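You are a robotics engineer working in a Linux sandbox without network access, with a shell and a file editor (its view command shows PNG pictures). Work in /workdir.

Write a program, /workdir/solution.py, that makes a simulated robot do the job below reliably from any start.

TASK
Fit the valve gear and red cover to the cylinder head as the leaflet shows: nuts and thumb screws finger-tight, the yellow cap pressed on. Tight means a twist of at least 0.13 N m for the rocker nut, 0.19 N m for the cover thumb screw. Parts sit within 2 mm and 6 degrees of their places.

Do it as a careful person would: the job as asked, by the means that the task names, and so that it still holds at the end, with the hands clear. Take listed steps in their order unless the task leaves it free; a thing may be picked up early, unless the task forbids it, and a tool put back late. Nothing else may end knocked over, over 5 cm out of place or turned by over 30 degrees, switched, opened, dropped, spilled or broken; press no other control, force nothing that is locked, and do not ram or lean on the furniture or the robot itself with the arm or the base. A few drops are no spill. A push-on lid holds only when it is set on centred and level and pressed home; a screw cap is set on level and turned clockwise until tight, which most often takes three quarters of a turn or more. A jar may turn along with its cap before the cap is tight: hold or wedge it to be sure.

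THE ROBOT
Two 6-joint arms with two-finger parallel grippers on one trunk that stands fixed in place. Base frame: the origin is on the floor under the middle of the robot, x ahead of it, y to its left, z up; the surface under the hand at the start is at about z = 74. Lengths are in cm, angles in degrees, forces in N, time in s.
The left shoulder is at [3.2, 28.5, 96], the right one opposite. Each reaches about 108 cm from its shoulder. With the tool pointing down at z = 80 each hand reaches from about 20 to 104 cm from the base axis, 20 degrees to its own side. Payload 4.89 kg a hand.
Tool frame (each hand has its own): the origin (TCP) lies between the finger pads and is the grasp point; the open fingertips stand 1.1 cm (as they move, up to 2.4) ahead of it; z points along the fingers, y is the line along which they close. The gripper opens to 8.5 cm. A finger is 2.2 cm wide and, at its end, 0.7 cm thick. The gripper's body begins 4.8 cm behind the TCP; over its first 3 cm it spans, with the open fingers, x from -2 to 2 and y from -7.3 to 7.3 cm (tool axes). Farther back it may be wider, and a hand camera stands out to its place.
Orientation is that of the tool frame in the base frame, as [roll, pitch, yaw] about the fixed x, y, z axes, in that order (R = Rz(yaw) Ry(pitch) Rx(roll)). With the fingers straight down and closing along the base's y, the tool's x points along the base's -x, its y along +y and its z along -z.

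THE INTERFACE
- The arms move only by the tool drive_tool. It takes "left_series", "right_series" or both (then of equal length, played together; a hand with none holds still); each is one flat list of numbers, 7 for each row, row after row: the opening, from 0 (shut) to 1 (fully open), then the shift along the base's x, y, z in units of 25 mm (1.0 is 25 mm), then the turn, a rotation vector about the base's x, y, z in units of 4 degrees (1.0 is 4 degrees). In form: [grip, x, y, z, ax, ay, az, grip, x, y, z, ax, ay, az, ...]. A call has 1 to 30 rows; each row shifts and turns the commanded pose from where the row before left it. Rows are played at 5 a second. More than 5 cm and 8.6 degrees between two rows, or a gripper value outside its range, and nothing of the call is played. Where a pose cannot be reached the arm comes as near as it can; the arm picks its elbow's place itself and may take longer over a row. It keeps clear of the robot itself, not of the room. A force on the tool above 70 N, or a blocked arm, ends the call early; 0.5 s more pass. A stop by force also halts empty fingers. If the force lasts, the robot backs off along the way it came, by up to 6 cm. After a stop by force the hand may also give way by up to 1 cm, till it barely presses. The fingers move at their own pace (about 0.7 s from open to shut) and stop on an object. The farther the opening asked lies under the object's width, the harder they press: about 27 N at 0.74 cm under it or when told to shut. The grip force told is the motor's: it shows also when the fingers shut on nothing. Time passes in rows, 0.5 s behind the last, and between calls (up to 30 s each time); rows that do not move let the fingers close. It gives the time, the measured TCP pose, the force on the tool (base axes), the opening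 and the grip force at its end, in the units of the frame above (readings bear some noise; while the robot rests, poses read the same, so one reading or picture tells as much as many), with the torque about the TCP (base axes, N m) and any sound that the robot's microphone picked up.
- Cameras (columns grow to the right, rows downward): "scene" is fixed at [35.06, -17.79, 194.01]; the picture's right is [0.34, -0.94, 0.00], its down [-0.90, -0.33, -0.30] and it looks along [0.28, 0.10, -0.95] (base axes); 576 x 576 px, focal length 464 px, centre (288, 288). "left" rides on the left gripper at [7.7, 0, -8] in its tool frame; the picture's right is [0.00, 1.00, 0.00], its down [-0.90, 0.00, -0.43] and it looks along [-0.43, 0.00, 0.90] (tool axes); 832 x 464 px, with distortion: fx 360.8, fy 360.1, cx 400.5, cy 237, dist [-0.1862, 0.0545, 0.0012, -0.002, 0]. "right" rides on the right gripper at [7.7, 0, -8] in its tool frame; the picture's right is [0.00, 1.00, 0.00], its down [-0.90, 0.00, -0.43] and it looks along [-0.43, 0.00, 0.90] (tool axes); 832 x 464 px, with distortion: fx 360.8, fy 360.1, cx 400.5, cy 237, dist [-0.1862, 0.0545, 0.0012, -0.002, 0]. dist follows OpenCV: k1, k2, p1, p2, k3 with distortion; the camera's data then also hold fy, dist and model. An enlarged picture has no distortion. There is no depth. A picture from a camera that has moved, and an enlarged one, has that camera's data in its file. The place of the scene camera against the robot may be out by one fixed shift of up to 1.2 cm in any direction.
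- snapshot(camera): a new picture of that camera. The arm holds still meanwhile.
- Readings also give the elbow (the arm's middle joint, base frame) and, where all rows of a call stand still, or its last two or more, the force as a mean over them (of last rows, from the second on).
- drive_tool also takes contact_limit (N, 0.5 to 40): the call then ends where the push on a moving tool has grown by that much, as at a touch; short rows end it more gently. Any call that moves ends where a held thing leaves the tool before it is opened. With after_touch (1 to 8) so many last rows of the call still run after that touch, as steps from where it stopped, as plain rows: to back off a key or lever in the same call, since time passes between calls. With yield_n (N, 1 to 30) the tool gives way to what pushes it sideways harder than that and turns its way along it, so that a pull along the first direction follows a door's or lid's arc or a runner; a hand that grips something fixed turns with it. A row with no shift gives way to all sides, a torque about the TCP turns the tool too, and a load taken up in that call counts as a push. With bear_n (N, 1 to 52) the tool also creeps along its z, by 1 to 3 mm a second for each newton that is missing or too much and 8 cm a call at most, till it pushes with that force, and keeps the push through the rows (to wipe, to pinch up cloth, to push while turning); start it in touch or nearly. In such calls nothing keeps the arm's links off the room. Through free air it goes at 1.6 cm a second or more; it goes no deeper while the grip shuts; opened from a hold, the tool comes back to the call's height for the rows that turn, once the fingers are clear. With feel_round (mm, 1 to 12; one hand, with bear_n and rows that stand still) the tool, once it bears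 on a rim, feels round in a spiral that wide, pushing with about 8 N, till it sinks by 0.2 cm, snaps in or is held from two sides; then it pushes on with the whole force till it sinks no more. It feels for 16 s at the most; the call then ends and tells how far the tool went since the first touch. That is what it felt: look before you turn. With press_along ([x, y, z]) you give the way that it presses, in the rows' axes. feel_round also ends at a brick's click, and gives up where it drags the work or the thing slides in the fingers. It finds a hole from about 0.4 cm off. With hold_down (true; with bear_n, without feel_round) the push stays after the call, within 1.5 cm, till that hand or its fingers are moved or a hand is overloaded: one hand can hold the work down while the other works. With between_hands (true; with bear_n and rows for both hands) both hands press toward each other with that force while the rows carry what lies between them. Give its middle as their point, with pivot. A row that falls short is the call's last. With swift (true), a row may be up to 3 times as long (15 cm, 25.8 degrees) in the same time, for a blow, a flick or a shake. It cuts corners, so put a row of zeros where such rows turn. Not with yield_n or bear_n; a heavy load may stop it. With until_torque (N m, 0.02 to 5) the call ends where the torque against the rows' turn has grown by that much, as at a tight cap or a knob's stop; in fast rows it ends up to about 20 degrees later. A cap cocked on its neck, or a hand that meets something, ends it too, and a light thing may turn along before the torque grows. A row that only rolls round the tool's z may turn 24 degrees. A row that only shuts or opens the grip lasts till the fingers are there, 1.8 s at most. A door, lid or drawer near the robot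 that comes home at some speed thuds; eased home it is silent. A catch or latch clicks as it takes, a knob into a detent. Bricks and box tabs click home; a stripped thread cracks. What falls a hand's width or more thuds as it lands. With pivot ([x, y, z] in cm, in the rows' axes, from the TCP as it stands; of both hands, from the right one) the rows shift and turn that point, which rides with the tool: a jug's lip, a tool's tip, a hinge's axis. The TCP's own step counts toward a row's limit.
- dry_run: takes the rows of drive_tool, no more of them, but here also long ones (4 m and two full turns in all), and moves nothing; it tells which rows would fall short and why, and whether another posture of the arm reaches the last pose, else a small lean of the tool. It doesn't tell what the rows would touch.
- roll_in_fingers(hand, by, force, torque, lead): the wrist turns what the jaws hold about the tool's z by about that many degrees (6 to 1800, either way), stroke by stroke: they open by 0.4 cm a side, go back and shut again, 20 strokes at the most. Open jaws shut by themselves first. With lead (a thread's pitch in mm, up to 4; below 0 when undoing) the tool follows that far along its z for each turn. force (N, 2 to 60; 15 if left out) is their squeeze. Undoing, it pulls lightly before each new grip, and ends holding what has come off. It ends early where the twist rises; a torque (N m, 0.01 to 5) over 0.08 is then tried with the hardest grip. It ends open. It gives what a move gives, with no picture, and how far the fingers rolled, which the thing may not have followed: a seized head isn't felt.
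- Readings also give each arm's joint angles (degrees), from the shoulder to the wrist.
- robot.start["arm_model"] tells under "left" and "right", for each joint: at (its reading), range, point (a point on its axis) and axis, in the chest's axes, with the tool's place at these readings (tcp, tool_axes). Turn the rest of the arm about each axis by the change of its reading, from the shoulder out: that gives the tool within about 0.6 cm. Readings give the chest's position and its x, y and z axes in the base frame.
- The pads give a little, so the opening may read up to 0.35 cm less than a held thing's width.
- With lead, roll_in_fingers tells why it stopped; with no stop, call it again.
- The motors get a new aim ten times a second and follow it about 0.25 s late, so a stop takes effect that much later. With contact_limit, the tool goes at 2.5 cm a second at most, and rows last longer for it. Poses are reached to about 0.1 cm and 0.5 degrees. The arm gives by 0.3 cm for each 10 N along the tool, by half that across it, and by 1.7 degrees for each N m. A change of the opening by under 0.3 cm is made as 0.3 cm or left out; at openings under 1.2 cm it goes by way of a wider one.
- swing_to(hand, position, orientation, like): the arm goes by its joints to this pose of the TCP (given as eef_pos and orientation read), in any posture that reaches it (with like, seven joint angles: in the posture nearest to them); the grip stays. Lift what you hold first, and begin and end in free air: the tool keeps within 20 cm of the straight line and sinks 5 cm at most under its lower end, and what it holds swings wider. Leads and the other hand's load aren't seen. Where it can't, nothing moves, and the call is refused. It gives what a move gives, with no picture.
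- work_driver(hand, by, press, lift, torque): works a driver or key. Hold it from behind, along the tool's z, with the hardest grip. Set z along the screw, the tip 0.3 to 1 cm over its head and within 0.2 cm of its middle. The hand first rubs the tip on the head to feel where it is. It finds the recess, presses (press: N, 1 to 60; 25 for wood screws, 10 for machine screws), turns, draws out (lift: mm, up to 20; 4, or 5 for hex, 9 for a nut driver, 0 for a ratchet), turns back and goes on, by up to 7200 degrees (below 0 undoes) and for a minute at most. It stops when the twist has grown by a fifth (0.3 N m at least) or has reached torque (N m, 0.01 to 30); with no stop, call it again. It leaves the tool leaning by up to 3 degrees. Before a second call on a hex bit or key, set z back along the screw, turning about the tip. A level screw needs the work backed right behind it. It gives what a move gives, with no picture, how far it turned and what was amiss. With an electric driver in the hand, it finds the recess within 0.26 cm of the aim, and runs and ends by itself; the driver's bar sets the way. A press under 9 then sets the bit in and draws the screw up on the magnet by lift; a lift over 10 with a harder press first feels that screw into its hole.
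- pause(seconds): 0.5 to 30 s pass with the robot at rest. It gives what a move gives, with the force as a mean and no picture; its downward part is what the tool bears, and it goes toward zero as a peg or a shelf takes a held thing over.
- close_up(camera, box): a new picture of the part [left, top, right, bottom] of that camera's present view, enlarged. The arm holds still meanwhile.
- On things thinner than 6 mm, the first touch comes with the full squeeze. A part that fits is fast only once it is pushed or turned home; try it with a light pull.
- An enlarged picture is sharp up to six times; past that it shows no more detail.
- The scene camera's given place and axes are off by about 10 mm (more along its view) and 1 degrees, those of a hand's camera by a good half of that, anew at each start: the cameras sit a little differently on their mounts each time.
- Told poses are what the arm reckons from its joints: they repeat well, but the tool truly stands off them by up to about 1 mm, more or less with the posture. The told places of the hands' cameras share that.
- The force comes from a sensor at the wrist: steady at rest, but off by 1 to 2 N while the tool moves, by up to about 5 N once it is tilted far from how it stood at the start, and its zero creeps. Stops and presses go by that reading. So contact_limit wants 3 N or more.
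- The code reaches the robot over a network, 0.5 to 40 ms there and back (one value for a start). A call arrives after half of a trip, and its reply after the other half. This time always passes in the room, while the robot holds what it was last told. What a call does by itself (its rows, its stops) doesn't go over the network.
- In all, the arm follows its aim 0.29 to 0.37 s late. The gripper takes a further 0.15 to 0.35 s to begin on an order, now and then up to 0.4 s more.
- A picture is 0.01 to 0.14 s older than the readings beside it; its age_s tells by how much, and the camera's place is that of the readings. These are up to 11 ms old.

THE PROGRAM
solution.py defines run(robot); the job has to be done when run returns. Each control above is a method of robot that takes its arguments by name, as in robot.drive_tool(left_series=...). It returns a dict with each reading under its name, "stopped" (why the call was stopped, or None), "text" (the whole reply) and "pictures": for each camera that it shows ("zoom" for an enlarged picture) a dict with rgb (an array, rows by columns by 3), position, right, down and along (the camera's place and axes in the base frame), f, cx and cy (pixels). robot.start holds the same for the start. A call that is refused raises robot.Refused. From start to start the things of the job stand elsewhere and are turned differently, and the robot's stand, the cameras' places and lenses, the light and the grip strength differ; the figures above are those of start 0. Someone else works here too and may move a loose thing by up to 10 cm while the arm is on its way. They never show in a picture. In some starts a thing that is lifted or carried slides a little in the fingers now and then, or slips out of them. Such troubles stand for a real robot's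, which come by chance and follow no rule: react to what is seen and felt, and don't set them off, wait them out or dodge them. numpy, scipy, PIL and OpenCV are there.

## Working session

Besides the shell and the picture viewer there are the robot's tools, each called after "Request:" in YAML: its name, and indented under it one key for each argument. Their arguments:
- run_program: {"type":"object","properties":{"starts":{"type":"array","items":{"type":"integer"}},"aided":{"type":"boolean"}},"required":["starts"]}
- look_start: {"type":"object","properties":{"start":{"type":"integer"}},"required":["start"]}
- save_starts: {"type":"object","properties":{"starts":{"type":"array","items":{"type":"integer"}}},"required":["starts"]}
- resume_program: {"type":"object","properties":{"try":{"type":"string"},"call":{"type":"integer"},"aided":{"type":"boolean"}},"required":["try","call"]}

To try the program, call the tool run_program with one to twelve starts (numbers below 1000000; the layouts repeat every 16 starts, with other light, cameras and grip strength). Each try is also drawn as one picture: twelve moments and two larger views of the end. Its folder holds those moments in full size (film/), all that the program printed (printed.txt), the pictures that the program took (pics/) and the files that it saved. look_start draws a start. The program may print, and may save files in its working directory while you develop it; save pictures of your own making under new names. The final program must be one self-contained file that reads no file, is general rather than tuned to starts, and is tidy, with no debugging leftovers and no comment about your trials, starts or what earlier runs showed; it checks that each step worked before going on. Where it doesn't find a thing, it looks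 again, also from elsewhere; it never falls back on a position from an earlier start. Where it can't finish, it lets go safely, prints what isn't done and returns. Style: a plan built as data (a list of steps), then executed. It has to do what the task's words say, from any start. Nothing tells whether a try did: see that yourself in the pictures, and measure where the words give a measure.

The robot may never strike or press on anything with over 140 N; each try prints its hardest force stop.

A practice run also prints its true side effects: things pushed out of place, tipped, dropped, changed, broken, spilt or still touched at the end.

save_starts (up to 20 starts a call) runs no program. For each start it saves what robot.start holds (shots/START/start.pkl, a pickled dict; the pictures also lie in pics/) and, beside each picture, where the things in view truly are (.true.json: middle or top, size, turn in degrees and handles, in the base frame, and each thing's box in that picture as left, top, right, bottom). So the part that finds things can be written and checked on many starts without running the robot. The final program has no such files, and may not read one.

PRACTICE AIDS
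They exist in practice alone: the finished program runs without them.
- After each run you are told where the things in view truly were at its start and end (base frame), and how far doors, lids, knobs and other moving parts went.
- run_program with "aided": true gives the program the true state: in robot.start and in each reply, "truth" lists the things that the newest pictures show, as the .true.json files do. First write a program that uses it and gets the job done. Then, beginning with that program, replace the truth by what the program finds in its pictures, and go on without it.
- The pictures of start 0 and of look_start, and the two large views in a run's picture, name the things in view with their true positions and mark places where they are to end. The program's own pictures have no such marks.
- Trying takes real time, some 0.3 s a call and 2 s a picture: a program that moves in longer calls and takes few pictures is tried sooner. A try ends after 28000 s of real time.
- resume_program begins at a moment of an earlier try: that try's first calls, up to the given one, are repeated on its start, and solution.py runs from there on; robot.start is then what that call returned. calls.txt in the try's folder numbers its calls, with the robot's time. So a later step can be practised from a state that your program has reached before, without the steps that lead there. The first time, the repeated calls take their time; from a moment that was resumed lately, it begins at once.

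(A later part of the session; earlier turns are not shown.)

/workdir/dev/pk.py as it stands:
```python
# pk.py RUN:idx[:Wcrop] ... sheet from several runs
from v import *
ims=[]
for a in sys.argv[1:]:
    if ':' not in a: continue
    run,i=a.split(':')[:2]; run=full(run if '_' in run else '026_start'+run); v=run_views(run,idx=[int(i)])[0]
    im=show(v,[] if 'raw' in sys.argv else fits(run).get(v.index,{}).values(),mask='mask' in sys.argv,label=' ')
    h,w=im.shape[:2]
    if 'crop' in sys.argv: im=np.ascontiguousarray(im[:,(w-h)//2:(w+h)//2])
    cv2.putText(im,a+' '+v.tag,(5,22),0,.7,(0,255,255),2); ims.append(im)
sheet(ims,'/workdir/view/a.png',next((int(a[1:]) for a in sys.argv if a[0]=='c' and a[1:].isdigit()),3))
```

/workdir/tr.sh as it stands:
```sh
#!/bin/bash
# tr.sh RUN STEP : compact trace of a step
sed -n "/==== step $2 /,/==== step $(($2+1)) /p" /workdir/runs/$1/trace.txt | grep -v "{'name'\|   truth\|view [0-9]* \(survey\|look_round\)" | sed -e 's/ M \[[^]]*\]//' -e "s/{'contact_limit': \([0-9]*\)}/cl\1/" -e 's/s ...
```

View /workdir/view/a.png

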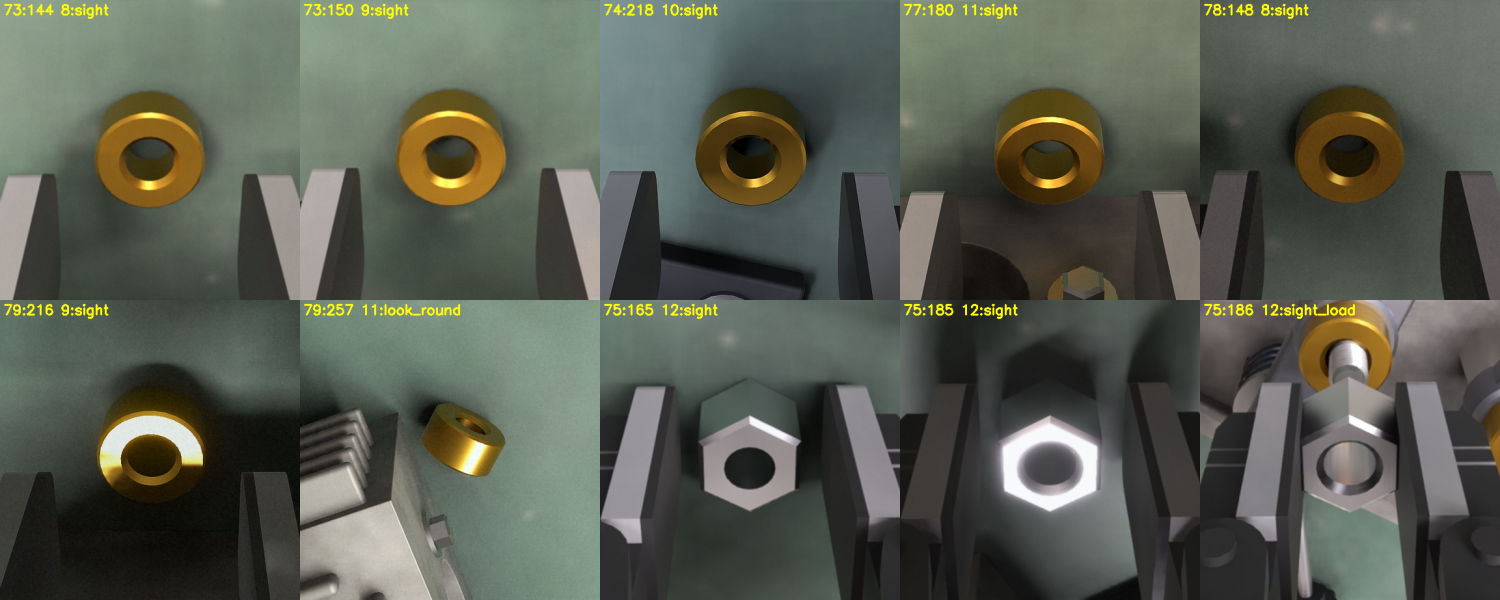

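```bash
cd /workdir/dev; export OMP_NUM_THREADS=1; ../tr.sh 026_start73 18 | awk '!/ r [0-9]+ .*w 8.[45]| l [0-9]+ .*w 8.[45]/' | cut -c1-165 | sed -n 8,62p; grep -n "70 N\|above 70" ../runs/026_start73/trace.txt | cut -c1-300;  python pk.py 73:227 73:228 73:229 73:230 73:231 73:232 c3
```

```text
 fit cover [ 77.28 -31.01 74. ] yaw 61.2 axis [0. 0. 1.] moved [-0.03 0.03 0. ] edges 0.86
821 r 14 [ 0. 0. -5.6] cl8 -> [77.27,-31.08,86.28] [-179.8,-0.4,-133.9] F [0.8,-0.7,0.9] w 4.24 
 view 223 sight
 fit cover [ 77.28 -31.02 74. ] yaw 61.2 axis [0. 0. 1.] moved [-0. -0.01 0. ] edges 0.83
823 r 3 [0. 0.1 0.1] -> [77.23,-31.01,86.39] [-179.8,-0.4,-133.9] F [0.6,-1.0,0.6] w 4.24 
824 r 9 [ 0. 0. -2.5] cl5 -> [77.25,-30.99,83.88] [-179.7,-0.4,-133.9] F [0.4,-0.4,0.7] w 4.24 
825 r 1 [0. 0. 0.] -> [77.24,-30.99,83.88] [-179.8,-0.4,-133.9] F [0.6,-0.3,0.8] w 4.24 
 view 224 sight
 fit cover [ 77.27 -31.01 74. ] yaw 61.2 axis [0. 0. 1.] moved [-0.01 0.01 0. ] edges 0.81
827 r 1 [0. 0. 0.] -> [77.24,-30.99,83.88] [-179.8,-0.4,-133.9] F [-0.8,-0.1,2.2] w 3.28 
828 r 3 [0. 0. 4.] -> [77.23,-30.99,87.81] [-179.8,-0.4,-133.9] F [0.4,-0.9,-4.0] w 3.28 
829 r 8 [-2.16 6.94 8. ] -> [75.09,-24.03,95.82] [-179.8,-0.4,-146.7] F [1.0,-0.6,-4.4] w 3.28 
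830 r 3 [0. 0. 2.] -> [75.09,-24.04,97.85] [-179.8,-0.4,-146.7] F [1.2,-0.6,-4.2] w 3.28 
831 r 17 [-8.1 26. -0.1] -> [66.97,1.94,97.69] [-179.8,0.0,165.1] F [0.6,-0.4,-4.2] w 3.28 
 view 225 sight_load
 fit cover [67.02 1.89 87.83] yaw 0.0 axis [-0. 0. 1.] moved [ 0.04 -0.02 0.02] edges 0.51
 load [-0.04 0. 1.16] shift [-0.03 0. -0.02] turn [ 0. -0.1 0.1]
 view 226 sight_work
 fit cylinder head [66.95 1.98 79.81] yaw -0.0 axis [0. 0. 1.] moved [-0.01 0.02 0. ] edges 0.19
834 r 30 [ 0. 0. -5.93] cl5 -> [66.98,1.9,91.64] [-179.8,0.0,165.1] F [0.8,-0.3,-3.6] w 3.28 
835 r 14 [ 0. 0. -2.77] cl5 -> [67.02,1.93,90.69] [-179.9,0.0,165.1] F [0.2,-1.0,-1.9] w 3.28 TOUCH8
836 r 5 [0. 0. 0.] {'bear_n': 8,'press_along': [0.0,0.0,-1.0],'feel_round': 3} -> [66.99,2.12,90.51] [-178.5,-0.7,165.4] F [0.4,-1.0,-1.5] w 3.28 stopped in row 5 (r
837 r 8 [ 0. 0. -1.5] cl5 -> [66.99,2.11,90.52] [-178.6,-0.7,165.3] F [0.7,-0.7,-2.3] w 3.28 TOUCH3
838 r 17 [0. 0. 7.2] -> [67.03,2.09,97.72] [-178.5,-0.7,165.4] F [0.6,-0.6,-4.3] w 3.28 
839 r 3 [0. 0. 2.] -> [67.0,2.19,99.69] [-178.5,-0.7,165.4] F [0.6,-0.3,-3.7] w 3.28 
840 r 3 [-0.1 -0.2 0.1] -> [66.95,1.94,99.83] [-179.8,-0.1,165.4] F [0.6,-0.6,-4.1] w 3.28 
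841 r 3 [ 0. 0. -2.1] -> [66.92,1.93,97.68] [-179.8,-0.1,165.4] F [0.4,-0.4,-3.7] w 3.28 
 view 227 sight_load
 fit cover [66.75 1.91 87.83] yaw 0.3 axis [-0.02 0.01 1. ] moved [ 0.01 -0.03 0. ] edges 0.52
 load [ 0.36 -0.01 1.15] shift [ 0.4 -0.01 -0. ] turn [ 0.1 -1.3 -0. ]
 view 228 sight_work
 fit cylinder head [66.96 1.98 79.81] yaw -0.0 axis [0. 0. 1.] moved [-0. 0.02 0. ] edges 0.19
844 r 3 [ 0.4 -0.1 0.1] -> [67.29,1.84,97.81] [180.0,-1.5,165.2] F [0.3,-0.6,-4.0] w 3.28 
 view 229 sight_load
 fit cover [66.9 1.9 87.97] yaw 0.2 axis [0. 0. 1.] moved [ 0.01 -0.01 0. ] edges 0.52
 load [ 0.36 -0.02 1.15] shift [-0. -0.01 -0. ] turn [ 0. -0.1 0. ]
 view 230 sight_work
 fit cylinder head [66.97 1.95 79.81] yaw -0.0 axis [0. 0. 1.] moved [ 0. -0. 0.] edges 0.21
847 r 30 [ 0. 0. -5.93] cl5 -> [67.33,1.83,91.81] [180.0,-1.5,165.2] F [0.2,-0.5,-3.7] w 3.28 
848 r 15 [ 0. 0. -2.97] cl5 -> [67.27,1.86,90.69] [-180.0,-1.6,165.2] F [0.3,-0.5,-3.4] w 3.28 TOUCH8
849 r 5 [0. 0. 0.] {'bear_n': 8,'press_along': [0.0,0.0,-1.0],'feel_round': 3} -> [67.0,1.87,90.52] [179.3,-0.9,165.0] F [2.2,0.2,-2.6] w 3.28 stopped in row 5 (righ
850 r 8 [ 0. 0. -1.6] cl5 -> [67.0,1.87,90.52] [179.4,-0.9,165.0] F [1.1,0.1,-3.4] w 3.28 TOUCH3
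851 r 17 [0. 0. 7.3] -> [66.98,1.84,97.85] [179.4,-0.9,165.1] F [0.9,-0.4,-4.2] w 3.28 
852 r 3 [0.4 0. 0. ] -> [67.39,1.88,97.82] [179.8,-1.4,165.1] F [0.4,-0.4,-4.2] w 3.28 
 view 231 sight_load
 fit cover [67.04 1.94 87.98] yaw 0.0 axis [-0. 0. 1.] moved [ 0.01 -0.02 0. ] edges 0.50
 load [ 0.35 -0.03 1.15] shift [-0. -0.02 -0. ] turn [ 0. -0.1 0. ]
 view 232 sight_work
 fit cylinder head [66.98 1.97 79.81] yaw -0.0 axis [0. 0. 1.] moved [0.02 0.01 0. ] edges 0.21
855 r 30 [ 0. 0. -5.93] cl5 -> [67.4,1.84,91.85] [179.8,-1.4,165.1] F [0.6,-0.6,-3.5] w 3.28 
856 r 15 [ 0. 0. -2.97] cl5 -> [67.39,1.9,90.65] [179.8,-1.4,165.0] F [0.3,-0.8,-1.5] w 3.28 TOUCH8
857 r 5 [0. 0. 0.] {'bear_n': 8,'press_along': [0.0,0.0,-1.0],'feel_round': 3} -> [67.02,1.85,90.48] [179.3,-1.0,165.3] F [2.1,1.2,-3.1] w 3.28 stopped in row 5 (rig
858 r 8 [ 0. 0. -1.5] cl5 -> [67.02,1.85,90.48] [179.4,-1.0,165.3] F [0.2,-0.7,-1.5] w 3.28 TOUCH3
859 r 17 [0. 0. 7.3] -> [67.02,1.82,97.81] [179.3,-1.0,165.3] F [0.4,-0.4,-4.2] w 3.28 
860 r 14 [ -2.6 -35.9 0. ] -> [64.44,-34.07,97.83] [179.6,-1.6,165.0] F [0.7,-0.7,-3.8] w 3.28 
1315:956 drive l 17 [ 0.    0.   -3.33] {'contact_limit': 5} -> [66.08, -7.12, 90.69] [179.1, 39.9, 149.0] F [-4.4, 1.9, 3.2] M [0.14, 0.1, -0.11] w 2.65 stopped in row 13 (left hand): the force on the tool passed  stops so far: 1, the hardest at 70 N t 2994.2
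1316:957 drive l 1 [0. 0. 0.]  -> [66.15, -7.12, 90.72] [179.1, 39.9, 149.0] F [-1.3, 1.0, 2.0] M [0.03, 0.01, -0.03] w 3.51  stops so far: 1, the hardest at 70 N t 2995.6
1317:958 drive l 6 [0. 0. 5.]  -> [66.15, -7.15, 95.7] [179.1, 39.9, 149.0] F [-1.3, 1.8, 1.6] M [-0.09, -0.02, -0.1] w 3.51  stops so far: 1, the hardest at 70 N t 2997.6
1318:959 drive r 1 [0. 0. 0.]  -> [42.0, -55.94, 109.95] [-179.9, 0.0, 179.7] F [1.0, 0.0, 0.3] M [-0.02, 0.15, 0.02] w 3.64  stops so far: 1, the hardest at 70 N t 2999.0
1319:960 drive l 6 [ 0.   0.  14.3]  -> [66.13, -7.12, 110.01] [179.1, 39.9, 149.0] F [-0.5, 0.9, 1.5] M [0.01, 0.07, -0.07] w 3.51  stops so far: 1, the hardest at 70 N t 3003.3
1320:961 drive l 18 [-24.1  63.1   0. ]  -> [42.01, 55.93, 110.01] [-180.0, 0.0, 179.8] F [0.3, 1.3, 0.1] M [-0.18, 0.04, -0.03] w 3.51  stops so far: 1, the hardest at 70 N t 3007.8
1321:962 drive r 15 [25.  48.2  0. ]  -> [66.92, -7.7, 109.92] [-179.9, -0.2, -165.1] F [0.5, 0.0, 0.1] M [-0.01, 0.06, 0.03] w 3.69  stops so far: 1, the hardest at 70 N t 3011.6
1322:963 drive r 6 [  0.1   0.  -15.1]  -> [67.04, -7.68, 94.88] [-180.0, -0.2, -165.1] F [0.9, 0.2, 0.5] M [-0.04, 0.12, 0.03] w 3.64  stops so far: 1, the hardest at 70 N t 3013.6
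1325:965 drive r 3 [-0.1  0.1 -0.1]  -> [66.94, -7.62, 94.78] [-180.0, -0.2, -165.1] F [0.5, -0.1, 0.8] M [0.01, 0.07, 0.03] w 3.64  stops so far: 1, the hardest at 70 N t 3015.4
1326:966 drive r 14 [ 0.  0. -4.] {'contact_limit': 5} -> [66.93, -7.59, 90.72] [-180.0, -0.2, -165.2] F [0.4, -0.6, 0.4] M [0.06, 0.05, 0.04] w 3.64  stops so far: 1, the hardest at 70 N t 3019.0
1327:967 drive r 1 [0. 0. 0.]  -> [66.93, -7.59, 90.73] [-180.0, -0.2, -165.2] F [0.8, -0.2, 0.8] M [0.0, 0.1, 0.03] w 2.73  stops so far: 1, the hardest at 70 N t 3020.4
1328:968 roll_ r 1 [0. 0. 0.] {'by': 1800, 'torque': 0.28, 'lead': 1.0} -> [66.98, -7.6, 90.52] [-179.6, 0.3, 44.5] F [0.8, 0.2, 0.5] M [-0.05, 0.11, 0.02] w 4.08  stops so far: 1, the hardest at 70 N fingers rolled: 1050.0 strokes: 7 t 3084.2
1329:969 roll_ r 1 [0. 0. 0.] {'by': 1800, 'torque': 0.28, 'lead': 1.0} -> [66.94, -7.57, 90.34] [179.9, 0.1, 44.7] F [0.9, -0.2, 0.4] M [0.02, 0.12, 0.02] w 4.08  stops so far: 1, the hardest at 70 N fingers rolled: 900.0 strokes: 6 t 3147.6
1330:970 roll_ r 1 [0. 0. 0.] {'by': 1800, 'torque': 0.28, 'lead': 1.0} -> [66.94, -7.62, 90.36] [179.9, -0.5, -141.6] F [0.7, 0.1, 0.3] M [-0.03, 0.08, 0.02] w 4.03 the twist at the wrist rose to the torque asked for stops so far: 1, the hardest at 70 N fingers rolled: 230.0 strokes: 4 t 3183.8
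1331:971 drive r 6 [0. 0. 5.]  -> [66.96, -7.65, 95.37] [179.9, -0.5, -141.6] F [0.9, -0.3, -0.1] M [0.02, 0.11, 0.0] w 4.03  stops so far: 1, the hardest at 70 N t 3185.8
1336:973 drive l 1 [0. 0. 0.]  -> [42.01, 55.91, 110.01] [179.9, -0.1, 179.8] F [-0.2, 1.1, 0.3] M [-0.16, -0.02, -0.02] w 3.51  stops so far: 1, the hardest at 70 N t 3187.5
1337:974 drive r 6 [ 0.   0.  14.6]  -> [66.9, -7.63, 109.94] [179.9, -0.5, -141.6] F [0.5, -0.5, 0.1] M [0.06, 0.05, 0.01] w 4.03  stops so far: 1, the hardest at 70 N t 3189.6
1338:975 drive r 15 [-24.9 -48.4   0.1]  -> [41.94, -55.98, 110.08] [179.9, -0.2, 179.9] F [0.8, 0.1, 0.4] M [-0.03, 0.1, 0.01] w 4.03  stops so far: 1, the hardest at 70 N t 3193.4
1339:976 drive l 20 [ 41.6 -21.4   0. ]  -> [83.54, 34.46, 109.98] [-163.8, -23.0, -149.5] F [0.1, 1.3, 0.0] M [-0.17, -0.01, 0.04] w 3.51  stops so far: 1, the hardest at 70 N t 3198.3
1340:977 drive l 6 [  6.   -0.5 -13.7]  -> [89.55, 33.96, 96.31] [-163.7, -23.0, -149.6] F [-0.2, 1.6, 0.3] M [-0.18, -0.05, 0.06] w 3.51  stops so far: 1, the hardest at 70 N t 3200.4
1341:978 drive l 13 [  0.   0. -11.] {'contact_limit': 10} -> [89.57, 33.94, 85.3] [-163.8, -23.0, -149.6] F [-0.5, 1.4, 0.4] M [-0.15, -0.07, 0.09] w 3.51  stops so far: 1, the hardest at 70 N t 3206.0
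1344:980 drive l 13 [ 0.   0.  -5.5] {'contact_limit': 8} -> [89.55, 33.96, 79.87] [-163.8, -23.0, -149.6] F [-0.1, 1.3, 1.2] M [-0.1, -0.03, 0.06] w 3.51  stops so far: 1, the hardest at 70 N t 3210.0
1347:982 drive l 9 [ 0.   0.  -2.6] {'contact_limit': 5} -> [89.54, 33.99, 77.21] [-163.7, -23.0, -149.6] F [0.0, 1.1, 1.0] M [-0.06, -0.02, 0.05] w 3.51  stops so far: 1, the hardest at 70 N t 3213.1
1348:983 drive l 1 [0. 0. 0.]  -> [89.54, 33.99, 77.24] [-163.7, -23.0, -149.6] F [0.0, 1.2, 1.2] M [-0.07, -0.04, 0.06] w 3.51  stops so far: 1, the hardest at 70 N t 3214.2
1351:985 drive l 1 [0. 0. 0.]  -> [89.54, 33.99, 77.23] [-163.8, -23.0, -149.6] F [0.0, 1.2, 1.0] M [-0.08, -0.03, 0.06] w 2.65  stops so far: 1, the hardest at 70 N t 3216.2
1352:986 drive l 3 [0. 0. 4.]  -> [89.53, 34.01, 81.22] [-163.8, -23.0, -149.6] F [0.0, 1.3, -0.7] M [-0.18, 0.0, 0.04] w 2.65  stops so far: 1, the hardest at 70 N t 3217.6
1353:987 drive l 19 [-14.86 -13.41  14.  ]  -> [74.7, 20.63, 95.16] [-154.4, 26.5, -171.1] F [-0.7, 1.1, 1.5] M [-0.02, 0.0, -0.04] w 4.63  heard: thud stops so far: 1, the hardest at 70 N t 3222.3
1354:988 drive l 1 [0. 0. 0.]  -> [74.7, 20.62, 95.16] [-154.4, 26.5, -171.1] F [-0.8, 1.4, 1.0] M [-0.07, -0.04, -0.05] w 8.53  stops so far: 1, the hardest at 70 N t 3223.9
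1355:989 drive l 3 [0. 0. 4.]  -> [74.73, 20.62, 99.18] [-154.4, 26.5, -171.1] F [-1.5, 1.2, 1.2] M [-0.04, -0.12, -0.01] w 8.53  stops so far: 1, the hardest at 70 N t 3225.4
1356:990 drive l 16 [-29.6 -14.6   0. ]  -> [45.15, 6.09, 99.22] [-179.8, -4.9, -160.1] F [-0.2, 1.4, -0.3] M [-0.19, -0.02, 0.02] w 8.53  stops so far: 1, the hardest at 70 N t 3229.4
1358:992 drive l 17 [ 0.2 26.5  0. ]  -> [45.29, 32.57, 99.24] [-179.8, -4.9, 160.3] F [-0.2, 0.8, -0.4] M [-0.12, -0.02, 0.01] w 8.53  stops so far: 1, the hardest at 70 N t 3234.1
1360:994 drive l 10 [19.9 10.8  0. ]  -> [65.24, 43.42, 99.22] [-179.7, -9.8, 140.2] F [0.2, 1.1, -0.5] M [-0.17, 0.03, 0.02] w 8.53  stops so far: 1, the hardest at 70 N t 3237.7
1362:996 drive l 23 [ -1.8 -24.2   0. ]  -> [63.4, 19.21, 99.23] [-180.0, -14.7, -119.9] F [-0.1, 1.7, 0.3] M [-0.21, 0.0, 0.04] w 8.53  stops so far: 1, the hardest at 70 N t 3243.7
1363:997 drive l 3 [ 0.1  0.  -0.3]  -> [63.49, 19.26, 98.91] [-180.0, -14.7, -119.9] F [-0.6, 0.9, -0.3] M [-0.12, -0.07, 0.05] w 8.53  stops so far: 1, the hardest at 70 N t 3245.2
1365:999 drive l 3 [0.  0.  3.1]  -> [63.44, 19.26, 102.03] [-180.0, -14.7, -119.9] F [0.1, 0.6, 0.5] M [-0.08, 0.0, 0.01] w 8.53  stops so far: 1, the hardest at 70 N t 3247.0
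1366:1000 drive l 10 [ 14.5 -13.7   0. ]  -> [77.89, 5.54, 101.98] [-179.7, -12.9, -149.8] F [-0.6, 1.4, 0.4] M [-0.21, -0.09, 0.06] w 8.53  stops so far: 1, the hardest at 70 N t 3249.8
1368:1002 drive l 16 [ 4.  19.7  0. ]  -> [82.01, 25.33, 102.01] [-179.9, -12.2, 150.5] F [0.1, 0.3, -0.4] M [-0.06, 0.01, 0.01] w 8.53  stops so far: 1, the hardest at 70 N t 3254.3
1369:1003 drive l 3 [-0.1 -0.1 -0.9]  -> [81.95, 25.2, 101.13] [-179.9, -12.2, 150.5] F [0.3, 0.9, 0.0] M [-0.14, 0.05, 0.03] w 8.53  stops so far: 1, the hardest at 70 N t 3255.8
1371:1005 drive l 3 [0.  0.  3.6]  -> [81.83, 25.24, 104.7] [-179.9, -12.2, 150.5] F [-0.3, 0.9, -0.5] M [-0.13, -0.02, 0.02] w 8.53  stops so far: 1, the hardest at 70 N t 3257.6
1372:1006 drive l 8 [ 5.4 -4.9  0. ]  -> [87.32, 20.27, 104.66] [-180.0, 0.1, -179.8] F [-0.9, 1.2, -0.3] M [-0.17, -0.12, 0.01] w 8.53  stops so far: 1, the hardest at 70 N t 3260.0
1373:1007 drive l 3 [-0.1  0.1  0.1]  -> [87.15, 20.34, 104.8] [-180.0, 0.1, -179.8] F [-0.5, 1.2, 0.0] M [-0.17, -0.08, 0.0] w 8.53  stops so far: 1, the hardest at 70 N t 3261.4
1375:1009 drive l 8 [-2. 24.  0.]  -> [85.18, 44.4, 104.79] [-179.9, 0.1, -179.9] F [-0.2, 1.1, -0.3] M [-0.15, -0.04, -0.01] w 8.53  stops so far: 1, the hardest at 70 N t 3264.2
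1377:1011 drive r 1 [0. 0. 0.]  -> [41.98, -55.95, 110.08] [179.9, -0.2, 179.9] F [0.6, 0.0, 0.1] M [-0.02, 0.06, 0.01] w 8.53  stops so far: 1, the hardest at 70 N t 3266.2
1378:1012 drive l 4 [0.  0.  5.2]  -> [85.17, 44.37, 109.99] [-179.9, 0.1, -179.9] F [-0.3, 1.0, -0.4] M [-0.13, -0.03, -0.02] w 8.53  stops so far: 1, the hardest at 70 N t 3267.8
1379:1013 drive l 12 [-43.2  11.6   0. ]  -> [42.0, 55.96, 110.01] [-179.9, 0.0, -179.8] F [-0.3, 0.5, 0.3] M [-0.07, -0.03, -0.01] w 8.53  stops so far: 1, the hardest at 70 N t 3271.1
1380:1014 drive r 24 [ 3.3 49.6  0. ]  -> [45.26, -6.47, 110.05] [180.0, -5.1, 159.9] F [1.0, 0.1, 0.3] M [-0.02, 0.09, 0.02] w 8.53  stops so far: 1, the hardest at 70 N t 3276.7
1381:1015 drive r 5 [  0.    0.1 -10.4]  -> [45.3, -6.4, 99.67] [180.0, -5.1, 159.9] F [0.8, 0.2, 0.3] M [-0.04, 0.08, 0.04] w 8.53  stops so far: 1, the hardest at 70 N t 3278.6
1383:1017 drive r 17 [  0.3 -26.3   0. ]  -> [45.58, -32.65, 99.68] [-180.0, -5.2, -160.3] F [0.4, 0.3, 0.4] M [-0.05, 0.05, 0.02] w 8.53  stops so far: 1, the hardest at 70 N t 3283.3
1385:1019 drive r 10 [ 20.  -10.7   0. ]  -> [65.6, -43.41, 99.65] [-180.0, -10.0, -140.0] F [0.4, -0.1, 0.0] M [-0.02, 0.03, 0.01] w 8.53  stops so far: 1, the hardest at 70 N t 3286.5
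1387:1021 drive r 23 [-2.2 23.8  0. ]  -> [63.49, -19.64, 99.65] [180.0, -14.9, 119.7] F [0.6, 0.4, 0.2] M [-0.04, 0.04, 0.06] w 8.53  stops so far: 1, the hardest at 70 N t 3292.3
1388:1022 drive r 3 [-0.1  0.  -0.3]  -> [63.4, -19.69, 99.36] [180.0, -14.9, 119.7] F [0.9, 0.1, 0.1] M [0.01, 0.08, 0.06] w 8.53  stops so far: 1, the hardest at 70 N t 3293.7
1390:1024 drive r 3 [0.  0.  3.1]  -> [63.38, -19.69, 102.47] [180.0, -14.9, 119.7] F [0.7, 0.5, -0.1] M [-0.04, 0.06, 0.05] w 8.53  stops so far: 1, the hardest at 70 N t 3295.6
1391:1025 drive r 11 [14.7 13.8  0. ]  -> [78.11, -5.87, 102.46] [179.9, -13.2, 149.9] F [0.6, 0.4, 0.1] M [-0.05, 0.04, 0.05] w 8.53  stops so far: 1, the hardest at 70 N t 3298.6
1393:1027 drive r 16 [  4.2 -19.5   0. ]  -> [82.26, -25.36, 102.47] [-180.0, -12.0, -150.3] F [0.4, 0.1, 0.0] M [-0.02, 0.04, 0.01] w 8.53  stops so far: 1, the hardest at 70 N t 3303.0
1394:1028 drive r 3 [ 0.1  0.  -0.9]  -> [82.37, -25.3, 101.58] [-180.0, -12.0, -150.3] F [0.6, 0.0, 0.2] M [-0.01, 0.04, 0.03] w 8.53  stops so far: 1, the hardest at 70 N t 3304.5
1396:1030 drive r 3 [0.  0.  3.7]  -> [82.33, -25.35, 105.28] [-180.0, -12.0, -150.3] F [0.7, 0.1, 0.3] M [-0.02, 0.06, 0.01] w 8.53  stops so far: 1, the hardest at 70 N t 3306.3
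1397:1031 drive r 8 [5.1 4.8 0. ]  -> [87.45, -20.49, 105.3] [-179.9, -0.1, 179.9] F [0.3, 0.0, 0.1] M [-0.02, 0.02, 0.01] w 8.53  stops so far: 1, the hardest at 70 N t 3308.8
< truncated lines 113-283 >
....69, 99.66] [179.9, -14.9, 120.1] F [1.0, 0.7, 0.4] M [-0.09, 0.07, 0.08] w 8.53  stops so far: 1, the hardest at 70 N t 4110.6
1745:1290 drive r 3 [-0.1  0.1 -0.3]  -> [63.35, -19.55, 99.36] [179.8, -14.9, 120.1] F [1.3, 0.5, -0.1] M [-0.03, 0.12, 0.08] w 8.53  stops so far: 1, the hardest at 70 N t 4112.0
1747:1292 drive r 3 [0.  0.  3.1]  -> [63.41, -19.52, 102.48] [179.9, -14.9, 120.1] F [1.2, 0.9, -0.2] M [-0.09, 0.12, 0.07] w 8.53  stops so far: 1, the hardest at 70 N t 4113.7
1748:1293 drive r 11 [14.7 13.6  0. ]  -> [78.07, -5.99, 102.45] [179.6, -13.1, 150.0] F [1.0, 0.1, 0.4] M [-0.01, 0.05, 0.05] w 8.53  stops so far: 1, the hardest at 70 N t 4116.7
1750:1295 drive r 16 [  4.3 -19.3   0. ]  -> [82.4, -25.36, 102.5] [179.9, -12.2, -150.2] F [0.2, 0.6, 0.5] M [-0.08, -0.01, 0.04] w 8.53  stops so far: 1, the hardest at 70 N t 4121.2
1751:1296 drive r 3 [-0.1  0.  -1. ]  -> [82.26, -25.31, 101.46] [179.9, -12.2, -150.2] F [0.5, -0.1, 0.2] M [0.01, 0.03, 0.03] w 8.53  stops so far: 1, the hardest at 70 N t 4122.6
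1753:1298 drive r 3 [0.  0.  3.8]  -> [82.26, -25.3, 105.24] [179.9, -12.2, -150.2] F [0.4, 0.5, 0.4] M [-0.08, 0.0, 0.03] w 8.53  stops so far: 1, the hardest at 70 N t 4124.4
1754:1299 drive r 8 [5.1 4.7 0. ]  -> [87.44, -20.6, 105.25] [180.0, 0.0, 180.0] F [1.1, -0.4, 0.5] M [0.04, 0.11, 0.02] w 8.53  stops so far: 1, the hardest at 70 N t 4126.9
1756:1301 drive r 8 [ -2. -24.   0.]  -> [85.42, -44.59, 105.28] [179.8, -0.1, 180.0] F [1.3, 0.3, 0.2] M [-0.05, 0.16, 0.01] w 8.53  stops so far: 1, the hardest at 70 N t 4129.7
1758:1303 drive l 1 [0. 0. 0.]  -> [41.96, 56.0, 109.98] [179.6, 0.3, -179.8] F [0.2, 0.9, 0.4] M [-0.13, 0.04, -0.02] w 8.53  stops so far: 1, the hardest at 70 N t 4131.0
1759:1304 drive r 4 [0.  0.  4.7]  -> [85.44, -44.59, 109.93] [179.8, -0.1, 180.0] F [0.6, 0.4, 0.2] M [-0.06, 0.07, 0.0] w 8.53  stops so far: 1, the hardest at 70 N t 4132.6
1760:1305 drive r 12 [-43.4 -11.4   0.1]  -> [42.04, -55.98, 110.06] [179.6, 0.1, 180.0] F [0.9, 0.1, 0.2] M [-0.01, 0.11, 0.01] w 8.53  stops so far: 1, the hardest at 70 N t 4135.9
1761:1306 drive l 24 [  3.1 -50.    0. ]  -> [45.04, 6.04, 109.91] [179.8, -4.7, -160.0] F [0.0, 1.2, 0.4] M [-0.17, 0.02, 0.0] w 8.53  stops so far: 1, the hardest at 70 N t 4141.6
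1762:1307 drive l 5 [  0.    0.  -10.7]  -> [44.98, 6.09, 99.26] [179.8, -4.7, -160.0] F [0.5, 1.0, 0.9] M [-0.13, 0.06, 0.02] w 8.53  stops so far: 1, the hardest at 70 N t 4143.4
1764:1309 drive l 17 [ 0.3 26.5  0. ]  -> [45.31, 32.61, 99.21] [179.9, -5.0, 160.3] F [0.4, -0.1, 0.3] M [0.02, 0.04, 0.0] w 8.53  stops so far: 1, the hardest at 70 N t 4148.0
1766:1311 drive l 10 [19.9 10.8  0. ]  -> [65.27, 43.42, 99.16] [179.8, -9.7, 140.3] F [0.3, 0.1, 0.0] M [-0.02, 0.05, -0.01] w 8.53  stops so far: 1, the hardest at 70 N t 4151.2
1768:1313 drive l 23 [ -1.8 -24.2   0. ]  -> [63.36, 19.24, 99.23] [179.9, -14.7, -120.0] F [-0.1, 1.6, 0.6] M [-0.2, -0.02, 0.05] w 8.53  stops so far: 1, the hardest at 70 N t 4157.0
1769:1314 drive l 3 [ 0.1  0.  -0.3]  -> [63.46, 19.29, 98.91] [179.9, -14.7, -120.0] F [-0.1, 1.0, 1.3] M [-0.1, -0.04, 0.02] w 8.53  stops so far: 1, the hardest at 70 N t 4158.4
1771:1316 drive l 3 [0.  0.  3.1]  -> [63.43, 19.3, 102.02] [179.9, -14.7, -120.0] F [0.1, 1.0, 0.0] M [-0.14, 0.03, 0.02] w 8.53  stops so far: 1, the hardest at 70 N t 4160.3
1772:1317 drive l 11 [ 14.5 -13.8   0. ]  -> [77.98, 5.48, 101.97] [179.9, -12.8, -149.9] F [-0.2, 0.9, 0.2] M [-0.11, -0.02, 0.03] w 8.53  stops so far: 1, the hardest at 70 N t 4163.3
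1774:1319 drive l 16 [ 4.  19.8  0. ]  -> [82.02, 25.23, 102.06] [-179.9, -11.7, 150.3] F [0.2, 0.4, -0.1] M [-0.05, 0.02, 0.02] w 8.53  stops so far: 1, the hardest at 70 N t 4167.8
1775:1320 drive l 3 [-0.1  0.  -1. ]  -> [81.94, 25.22, 101.05] [-179.9, -11.7, 150.3] F [0.7, 1.0, 0.7] M [-0.15, 0.08, 0.03] w 8.53  stops so far: 1, the hardest at 70 N t 4169.2
1777:1322 drive l 3 [0.  0.  3.7]  -> [81.9, 25.22, 104.7] [-179.9, -11.7, 150.3] F [0.1, 0.7, -0.1] M [-0.09, 0.02, 0.01] w 8.53  stops so far: 1, the hardest at 70 N t 4171.0
1778:1323 drive l 8 [ 5.3 -4.9  0. ]  -> [87.21, 20.3, 104.74] [-180.0, 0.3, -180.0] F [-0.4, 0.9, 0.4] M [-0.12, -0.06, -0.01] w 8.53  stops so far: 1, the hardest at 70 N t 4173.4
1780:1325 drive l 8 [-2.  24.1  0. ]  -> [85.19, 44.42, 104.78] [-180.0, 0.3, -180.0] F [-0.2, 0.4, 0.4] M [-0.06, -0.04, -0.01] w 8.53  stops so far: 1, the hardest at 70 N t 4176.2
1782:1327 drive l 26 [  1. -28.   0.]  -> [86.17, 16.34, 104.73] [179.7, 4.2, -69.9] F [0.3, 1.0, 0.2] M [-0.14, 0.05, 0.01] w 8.53  stops so far: 1, the hardest at 70 N t 4196.9
1783:1328 drive l 4 [ 1.9 -0.5 -5.7]  -> [88.04, 15.84, 99.0] [179.7, 4.2, -69.9] F [-0.2, 0.6, 0.5] M [-0.1, -0.03, -0.02] w 8.53  stops so far: 1, the hardest at 70 N t 4198.5
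1784:1329 drive l 3 [ 0.1  0.  -1. ]  -> [88.18, 15.85, 98.01] [179.7, 4.2, -69.9] F [-0.4, 0.8, 0.2] M [-0.11, -0.06, 0.0] w 8.53  stops so far: 1, the hardest at 70 N t 4200.0
1786:1331 drive l 16 [-5.1  2.8  0. ]  -> [83.21, 18.63, 98.03] [-179.9, 4.0, -159.7] F [0.4, 1.2, 0.8] M [-0.17, 0.06, -0.01] w 8.53  stops so far: 1, the hardest at 70 N t 4204.4
1788:1333 drive l 16 [2.7 5.  0. ]  -> [85.86, 23.68, 98.03] [-179.9, 4.2, 110.0] F [-0.8, 0.5, 0.5] M [-0.06, -0.13, 0.02] w 8.53  stops so far: 1, the hardest at 70 N t 4208.9
1791:1335 drive l 5 [ 0.  0. 12.]  -> [85.72, 23.7, 110.04] [179.8, 4.3, 110.0] F [0.0, 0.7, 0.8] M [-0.08, 0.01, -0.02] w 8.53  stops so far: 1, the hardest at 70 N t 4224.4
1792:1336 drive l 21 [-43.7  32.3   0. ]  -> [42.04, 55.99, 110.03] [179.8, 0.1, -179.7] F [0.4, 0.3, 0.5] M [-0.03, 0.05, -0.01] w 8.53  stops so far: 1, the hardest at 70 N t 4229.6
1793:1337 drive r 30 [14.9 36.2  0. ]  -> [57.0, -19.71, 110.04] [179.8, 4.0, 70.0] F [1.0, -0.2, 0.9] M [0.03, 0.09, 0.01] w 8.53  stops so far: 1, the hardest at 70 N t 4236.6
1794:1338 drive r 2 [0. 0. 0.]  -> [57.05, -19.68, 110.07] [179.8, 3.9, 70.0] F [1.1, 0.0, 0.9] M [0.0, 0.1, 0.01] w 8.53  stops so far: 1, the hardest at 70 N t 4237.9
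1795:1339 drive r 3 [-0.1 -0.1  0. ]  -> [56.98, -19.82, 110.08] [179.7, 3.9, 70.0] F [1.1, -0.1, 0.6] M [0.03, 0.11, 0.01] w 8.53  stops so far: 1, the hardest at 70 N t 4239.4
1796:1340 drive r 5 [ -0.1   0.  -11.7]  -> [56.85, -19.81, 98.42] [179.7, 3.9, 70.0] F [0.8, -0.2, 0.8] M [0.02, 0.08, 0.01] w 8.53  stops so far: 1, the hardest at 70 N t 4241.3
1798:1342 drive r 16 [-4.6 -3.   0. ]  -> [52.23, -22.75, 98.38] [179.8, 3.9, 160.0] F [0.9, 0.2, 0.6] M [-0.03, 0.11, 0.01] w 8.53  stops so far: 1, the hardest at 70 N t 4245.8
1800:1344 drive r 17 [ 3.1 -4.7  0. ]  -> [55.42, -27.42, 98.39] [179.8, 4.0, -110.2] F [1.1, 0.5, 0.6] M [-0.08, 0.12, 0.03] w 8.53  stops so far: 1, the hardest at 70 N t 4250.4
1802:1346 drive r 16 [4.6 3.  0. ]  -> [60.04, -24.42, 98.38] [179.7, 3.7, -20.2] F [0.8, -0.3, 0.7] M [0.04, 0.06, 0.03] w 8.53  stops so far: 1, the hardest at 70 N t 4254.9
1824:1348 drive r 1 [0. 0. 0.]  -> [60.03, -24.43, 98.38] [179.7, 3.7, -20.3] F [0.5, -0.1, 0.8] M [0.0, 0.01, 0.02] w 8.53  stops so far: 1, the hardest at 70 N t 4265.2
1825:1349 drive r 4 [0. 0. 7.]  -> [59.99, -24.43, 105.41] [179.8, 3.7, -20.3] F [0.6, 0.1, 0.5] M [-0.03, 0.04, 0.02] w 8.53  stops so far: 1, the hardest at 70 N t 4266.9
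1826:1350 drive r 29 [-10.3  11.9   0. ]  -> [49.78, -12.63, 105.39] [179.9, -15.0, 179.8] F [1.0, 0.4, 0.8] M [-0.03, 0.05, 0.04] w 8.53  stops so far: 1, the hardest at 70 N t 4273.6
1828:1352 drive r 10 [ -0.1 -25.9   0. ]  -> [49.64, -38.51, 105.35] [179.7, -14.8, -180.0] F [0.7, 0.6, 0.3] M [-0.07, 0.04, 0.05] w 8.53  stops so far: 1, the hardest at 70 N t 4276.9
1830:1354 drive r 7 [22.  -0.1  0. ]  -> [71.67, -38.57, 105.38] [179.9, -15.0, -180.0] F [0.1, -0.3, 1.0] M [0.05, -0.08, 0.01] w 8.53  stops so far: 1, the hardest at 70 N t 4279.6
1832:1356 drive r 8 [ 0. 26.  0.]  -> [71.64, -12.58, 105.4] [179.9, -15.0, -180.0] F [0.1, 0.0, 0.5] M [0.02, -0.08, 0.03] w 8.53  stops so far: 1, the hardest at 70 N t 4282.5
1834:1358 drive r 3 [0.  0.  1.8]  -> [71.61, -12.6, 107.14] [179.9, -15.0, -180.0] F [0.7, -0.1, 0.5] M [0.02, 0.01, 0.02] w 8.53  stops so far: 1, the hardest at 70 N t 4284.5
1835:1359 drive r 7 [11.2  0.   0. ]  -> [82.85, -12.68, 107.16] [179.9, 0.0, -180.0] F [0.3, 0.3, 0.4] M [-0.06, 0.0, 0.01] w 8.53  stops so far: 1, the hardest at 70 N t 4286.8
1837:1361 drive r 8 [  2.5 -25.9   0. ]  -> [85.34, -38.58, 107.2] [-180.0, -4.0, 179.9] F [1.0, 0.1, 0.9] M [0.0, 0.08, 0.02] w 8.53  stops so far: 1, the hardest at 70 N t 4289.7
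1838:1362 drive r 3 [ 0.   0.  -0.7]  -> [85.32, -38.58, 106.48] [-180.0, -4.0, 179.9] F [0.7, -0.1, 1.1] M [0.0, 0.05, 0.03] w 8.53  stops so far: 1, the hardest at 70 N t 4291.1
1840:1364 drive l 1 [0. 0. 0.]  -> [42.1, 55.94, 110.01] [179.8, 0.1, -179.8] F [-0.4, 1.1, 0.6] M [-0.16, -0.04, -0.01] w 8.53  stops so far: 1, the hardest at 70 N t 4292.8
1841:1365 drive r 3 [0.  0.  3.5]  -> [85.39, -38.55, 109.96] [-180.0, -4.0, 179.9] F [0.7, -0.1, 0.1] M [0.01, 0.05, 0.02] w 8.53  stops so far: 1, the hardest at 70 N t 4294.4
1842:1366 drive r 13 [-43.4 -17.5   0. ]  -> [41.9, -56.02, 109.98] [179.8, -0.1, 179.9] F [1.5, 0.1, 0.2] M [-0.01, 0.17, 0.02] w 8.53  stops so far: 1, the hardest at 70 N t 4298.1
1843:1367 drive l 19 [  7.2 -43.6   0. ]  -> [49.25, 12.46, 110.0] [179.7, -14.7, 179.9] F [0.2, 1.5, -0.4] M [-0.23, 0.08, 0.06] w 8.53  stops so far: 1, the hardest at 70 N t 4302.9
1844:1368 drive l 4 [ 0.1 -0.1 -5.1]  -> [49.3, 12.37, 104.91] [179.7, -14.7, 179.9] F [0.4, 1.3, 0.1] M [-0.18, 0.07, 0.06] w 8.53  stops so far: 1, the hardest at 70 N t 4304.5
1846:1370 drive l 10 [ 0. 26.  0.]  -> [49.3, 38.38, 104.92] [-180.0, -14.7, 180.0] F [0.2, 0.4, 0.1] M [-0.05, 0.02, 0.03] w 8.53  stops so far: 1, the hardest at 70 N t 4307.8
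1848:1372 drive l 7 [22.  0.  0.]  -> [71.29, 38.33, 104.86] [180.0, -14.8, 180.0] F [-0.1, 0.8, 0.2] M [-0.13, 0.0, 0.03] w 8.53  stops so far: 1, the hardest at 70 N t 4310.5
1850:1374 drive l 8 [  0.  -26.    0.1]  -> [71.34, 12.34, 105.05] [180.0, -14.8, 180.0] F [0.2, 1.0, -0.5] M [-0.15, 0.06, 0.04] w 8.53  stops so far: 1, the hardest at 70 N t 4313.4
1852:1376 drive l 3 [0.  0.  1.6]  -> [71.35, 12.41, 106.66] [-180.0, -14.7, -180.0] F [0.0, 0.6, -0.3] M [-0.09, 0.02, 0.03] w 8.53  stops so far: 1, the hardest at 70 N t 4315.3
1853:1377 drive l 7 [11.2  0.   0. ]  -> [82.53, 12.39, 106.63] [179.8, 0.2, -179.9] F [-0.5, 0.7, 0.9] M [-0.09, -0.06, 0.0] w 8.53  stops so far: 1, the hardest at 70 N t 4317.6
1855:1379 drive l 8 [ 2.6 26.   0. ]  -> [85.13, 38.36, 106.63] [179.8, -3.8, 180.0] F [-0.1, 1.3, 0.0] M [-0.16, 0.0, 0.02] w 8.53  stops so far: 1, the hardest at 70 N t 4320.8
1856:1380 drive l 3 [ 0.   0.  -0.7]  -> [85.11, 38.37, 105.95] [179.8, -3.8, 180.0] F [-0.4, 0.8, 1.6] M [-0.12, -0.06, 0.02] w 8.53  stops so far: 1, the hardest at 70 N t 4322.3
1858:1382 drive l 20 [-4.1 -7.7  0. ]  -> [81.01, 30.64, 105.94] [179.8, 4.1, -69.8] F [-0.4, 1.6, 0.3] M [-0.22, -0.04, 0.0] w 8.53  stops so far: 1, the hardest at 70 N t 4342.9
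1859:1383 drive l 4 [ 0.   0.1 -7.9]  -> [80.95, 30.69, 98.05] [179.8, 4.1, -69.8] F [0.1, 1.0, 0.5] M [-0.14, 0.03, 0.02] w 8.53  stops so far: 1, the hardest at 70 N t 4344.6
1861:1385 drive l 16 [-5.   2.8  0. ]  -> [75.97, 33.57, 98.02] [-179.9, 4.2, -160.0] F [0.5, 0.7, 1.2] M [-0.09, 0.08, -0.02] w 8.53  stops so far: 1, the hardest at 70 N t 4349.3
1863:1387 drive l 16 [2.8 5.  0. ]  -> [78.74, 38.57, 98.05] [179.8, 4.2, 110.1] F [-0.3, 0.7, 0.6] M [-0.08, -0.03, 0.0] w 8.53  stops so far: 1, the hardest at 70 N t 4353.9
1865:1389 drive l 16 [ 5.1 -2.8  0. ]  -> [83.79, 35.82, 98.03] [179.7, 4.1, 20.2] F [-0.4, 0.9, 0.3] M [-0.14, -0.05, 0.0] w 8.53  stops so far: 1, the hardest at 70 N t 4358.4
1868:1391 drive l 30 [  3.   -13.88   0.  ]  -> [86.82, 21.92, 98.06] [176.7, -0.5, -151.7] F [-0.1, 1.1, 0.1] M [-0.16, -0.01, 0.02] w 8.53  stops so far: 1, the hardest at 70 N t 4395.3
1869:1392 drive l 15 [ 1.3  -6.02  0.  ]  -> [88.1, 15.95, 98.05] [179.8, 4.3, -69.9] F [-0.2, 1.7, 0.5] M [-0.25, -0.01, 0.0] w 8.53  stops so far: 1, the hardest at 70 N t 4399.1
1871:1394 drive l 16 [-5.   2.8  0. ]  -> [83.01, 18.77, 98.03] [179.7, 4.1, -159.9] F [0.6, 0.4, 0.9] M [-0.04, 0.1, -0.01] w 8.53  stops so far: 1, the hardest at 70 N t 4403.7
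1873:1396 drive l 16 [2.9 5.  0. ]  -> [86.01, 23.84, 98.03] [179.9, 4.3, 110.2] F [-0.4, 0.7, 0.9] M [-0.1, -0.07, -0.01] w 8.53  stops so far: 1, the hardest at 70 N t 4408.2
1876:1398 drive l 5 [ 0.  0. 12.]  -> [85.94, 23.81, 110.0] [179.9, 4.3, 110.2] F [-0.1, 1.3, 0.5] M [-0.18, 0.0, -0.01] w 8.53  stops so far: 1, the hardest at 70 N t 4426.0
1877:1399 drive l 21 [-43.9  32.2   0. ]  -> [42.12, 55.88, 110.01] [179.9, 0.2, -180.0] F [0.6, 1.2, 0.4] M [-0.15, 0.09, 0.01] w 8.53  stops so far: 1, the hardest at 70 N t 4431.1
1878:1400 drive l 3 [-0.1  0.1  0. ]  -> [41.94, 56.07, 110.0] [179.9, 0.2, -180.0] F [0.6, 0.9, 0.4] M [-0.12, 0.09, 0.01] w 8.53  stops so far: 1, the hardest at 70 N t 4432.5
1879:1401 drive r 30 [15.  36.2  0. ]  -> [56.92, -19.68, 110.02] [179.6, 3.9, 69.9] F [0.9, 0.0, 0.7] M [0.0, 0.05, 0.0] w 8.53  stops so far: 1, the hardest at 70 N t 4439.4
1880:1402 drive r 2 [0. 0. 0.]  -> [56.92, -19.71, 110.03] [179.6, 3.8, 69.9] F [0.5, 0.2, 0.8] M [-0.04, 0.02, 0.01] w 8.53  stops so far: 1, the hardest at 70 N t 4440.6
1881:1403 drive r 5 [  0.   -0.1 -11.6]  -> [56.94, -19.84, 98.36] [179.6, 3.8, 69.9] F [0.6, -0.1, 1.0] M [0.01, 0.03, 0.02] w 8.53  stops so far: 1, the hardest at 70 N t 4442.5
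1883:1405 drive r 16 [-4.7 -3.   0. ]  -> [52.23, -22.78, 98.36] [179.7, 3.9, 159.9] F [1.2, 0.0, 1.0] M [0.0, 0.14, 0.01] w 8.53  stops so far: 1, the hardest at 70 N t 4446.9
1885:1407 drive r 17 [ 3.1 -4.7  0. ]  -> [55.3, -27.41, 98.39] [179.8, 3.8, -110.1] F [0.8, 0.5, 1.0] M [-0.08, 0.08, 0.02] w 8.53  stops so far: 1, the hardest at 70 N t 4451.6
1887:1409 drive r 16 [4.7 3.  0. ]  -> [60.09, -24.51, 98.39] [179.8, 3.9, -20.1] F [0.5, 0.5, 0.9] M [-0.07, 0.0, 0.02] w 8.53  stops so far: 1, the hardest at 70 N t 4456.0
1888:1410 drive r 3 [-0.1  0.1  0. ]  -> [60.04, -24.42, 98.36] [179.8, 3.9, -20.2] F [0.9, 0.4, 0.8] M [-0.06, 0.06, 0.03] w 8.53  stops so far: 1, the hardest at 70 N t 4457.5
1910:1412 drive r 5 [ 0.   0.  11.6]  -> [60.0, -24.38, 109.99] [179.8, 3.9, -20.2] F [0.7, 0.2, 0.6] M [-0.02, 0.05, 0.01] w 8.53  stops so far: 1, the hardest at 70 N t 4468.1
1911:1413 drive r 30 [-18.  -31.6   0. ]  -> [42.01, -55.99, 109.96] [179.6, 0.1, 179.9] F [1.0, 0.2, 1.2] M [-0.03, 0.12, 0.02] w 8.53  stops so far: 1, the hardest at 70 N t 4474.9
1912:1414 drive r 1 [0. 0. 0.]  -> [42.02, -55.98, 109.96] [179.6, 0.0, 180.0] F [1.2, 0.6, 1.2] M [-0.08, 0.13, 0.02] w 8.53  stops so far: 1, the hardest at 70 N t 4475.9
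```

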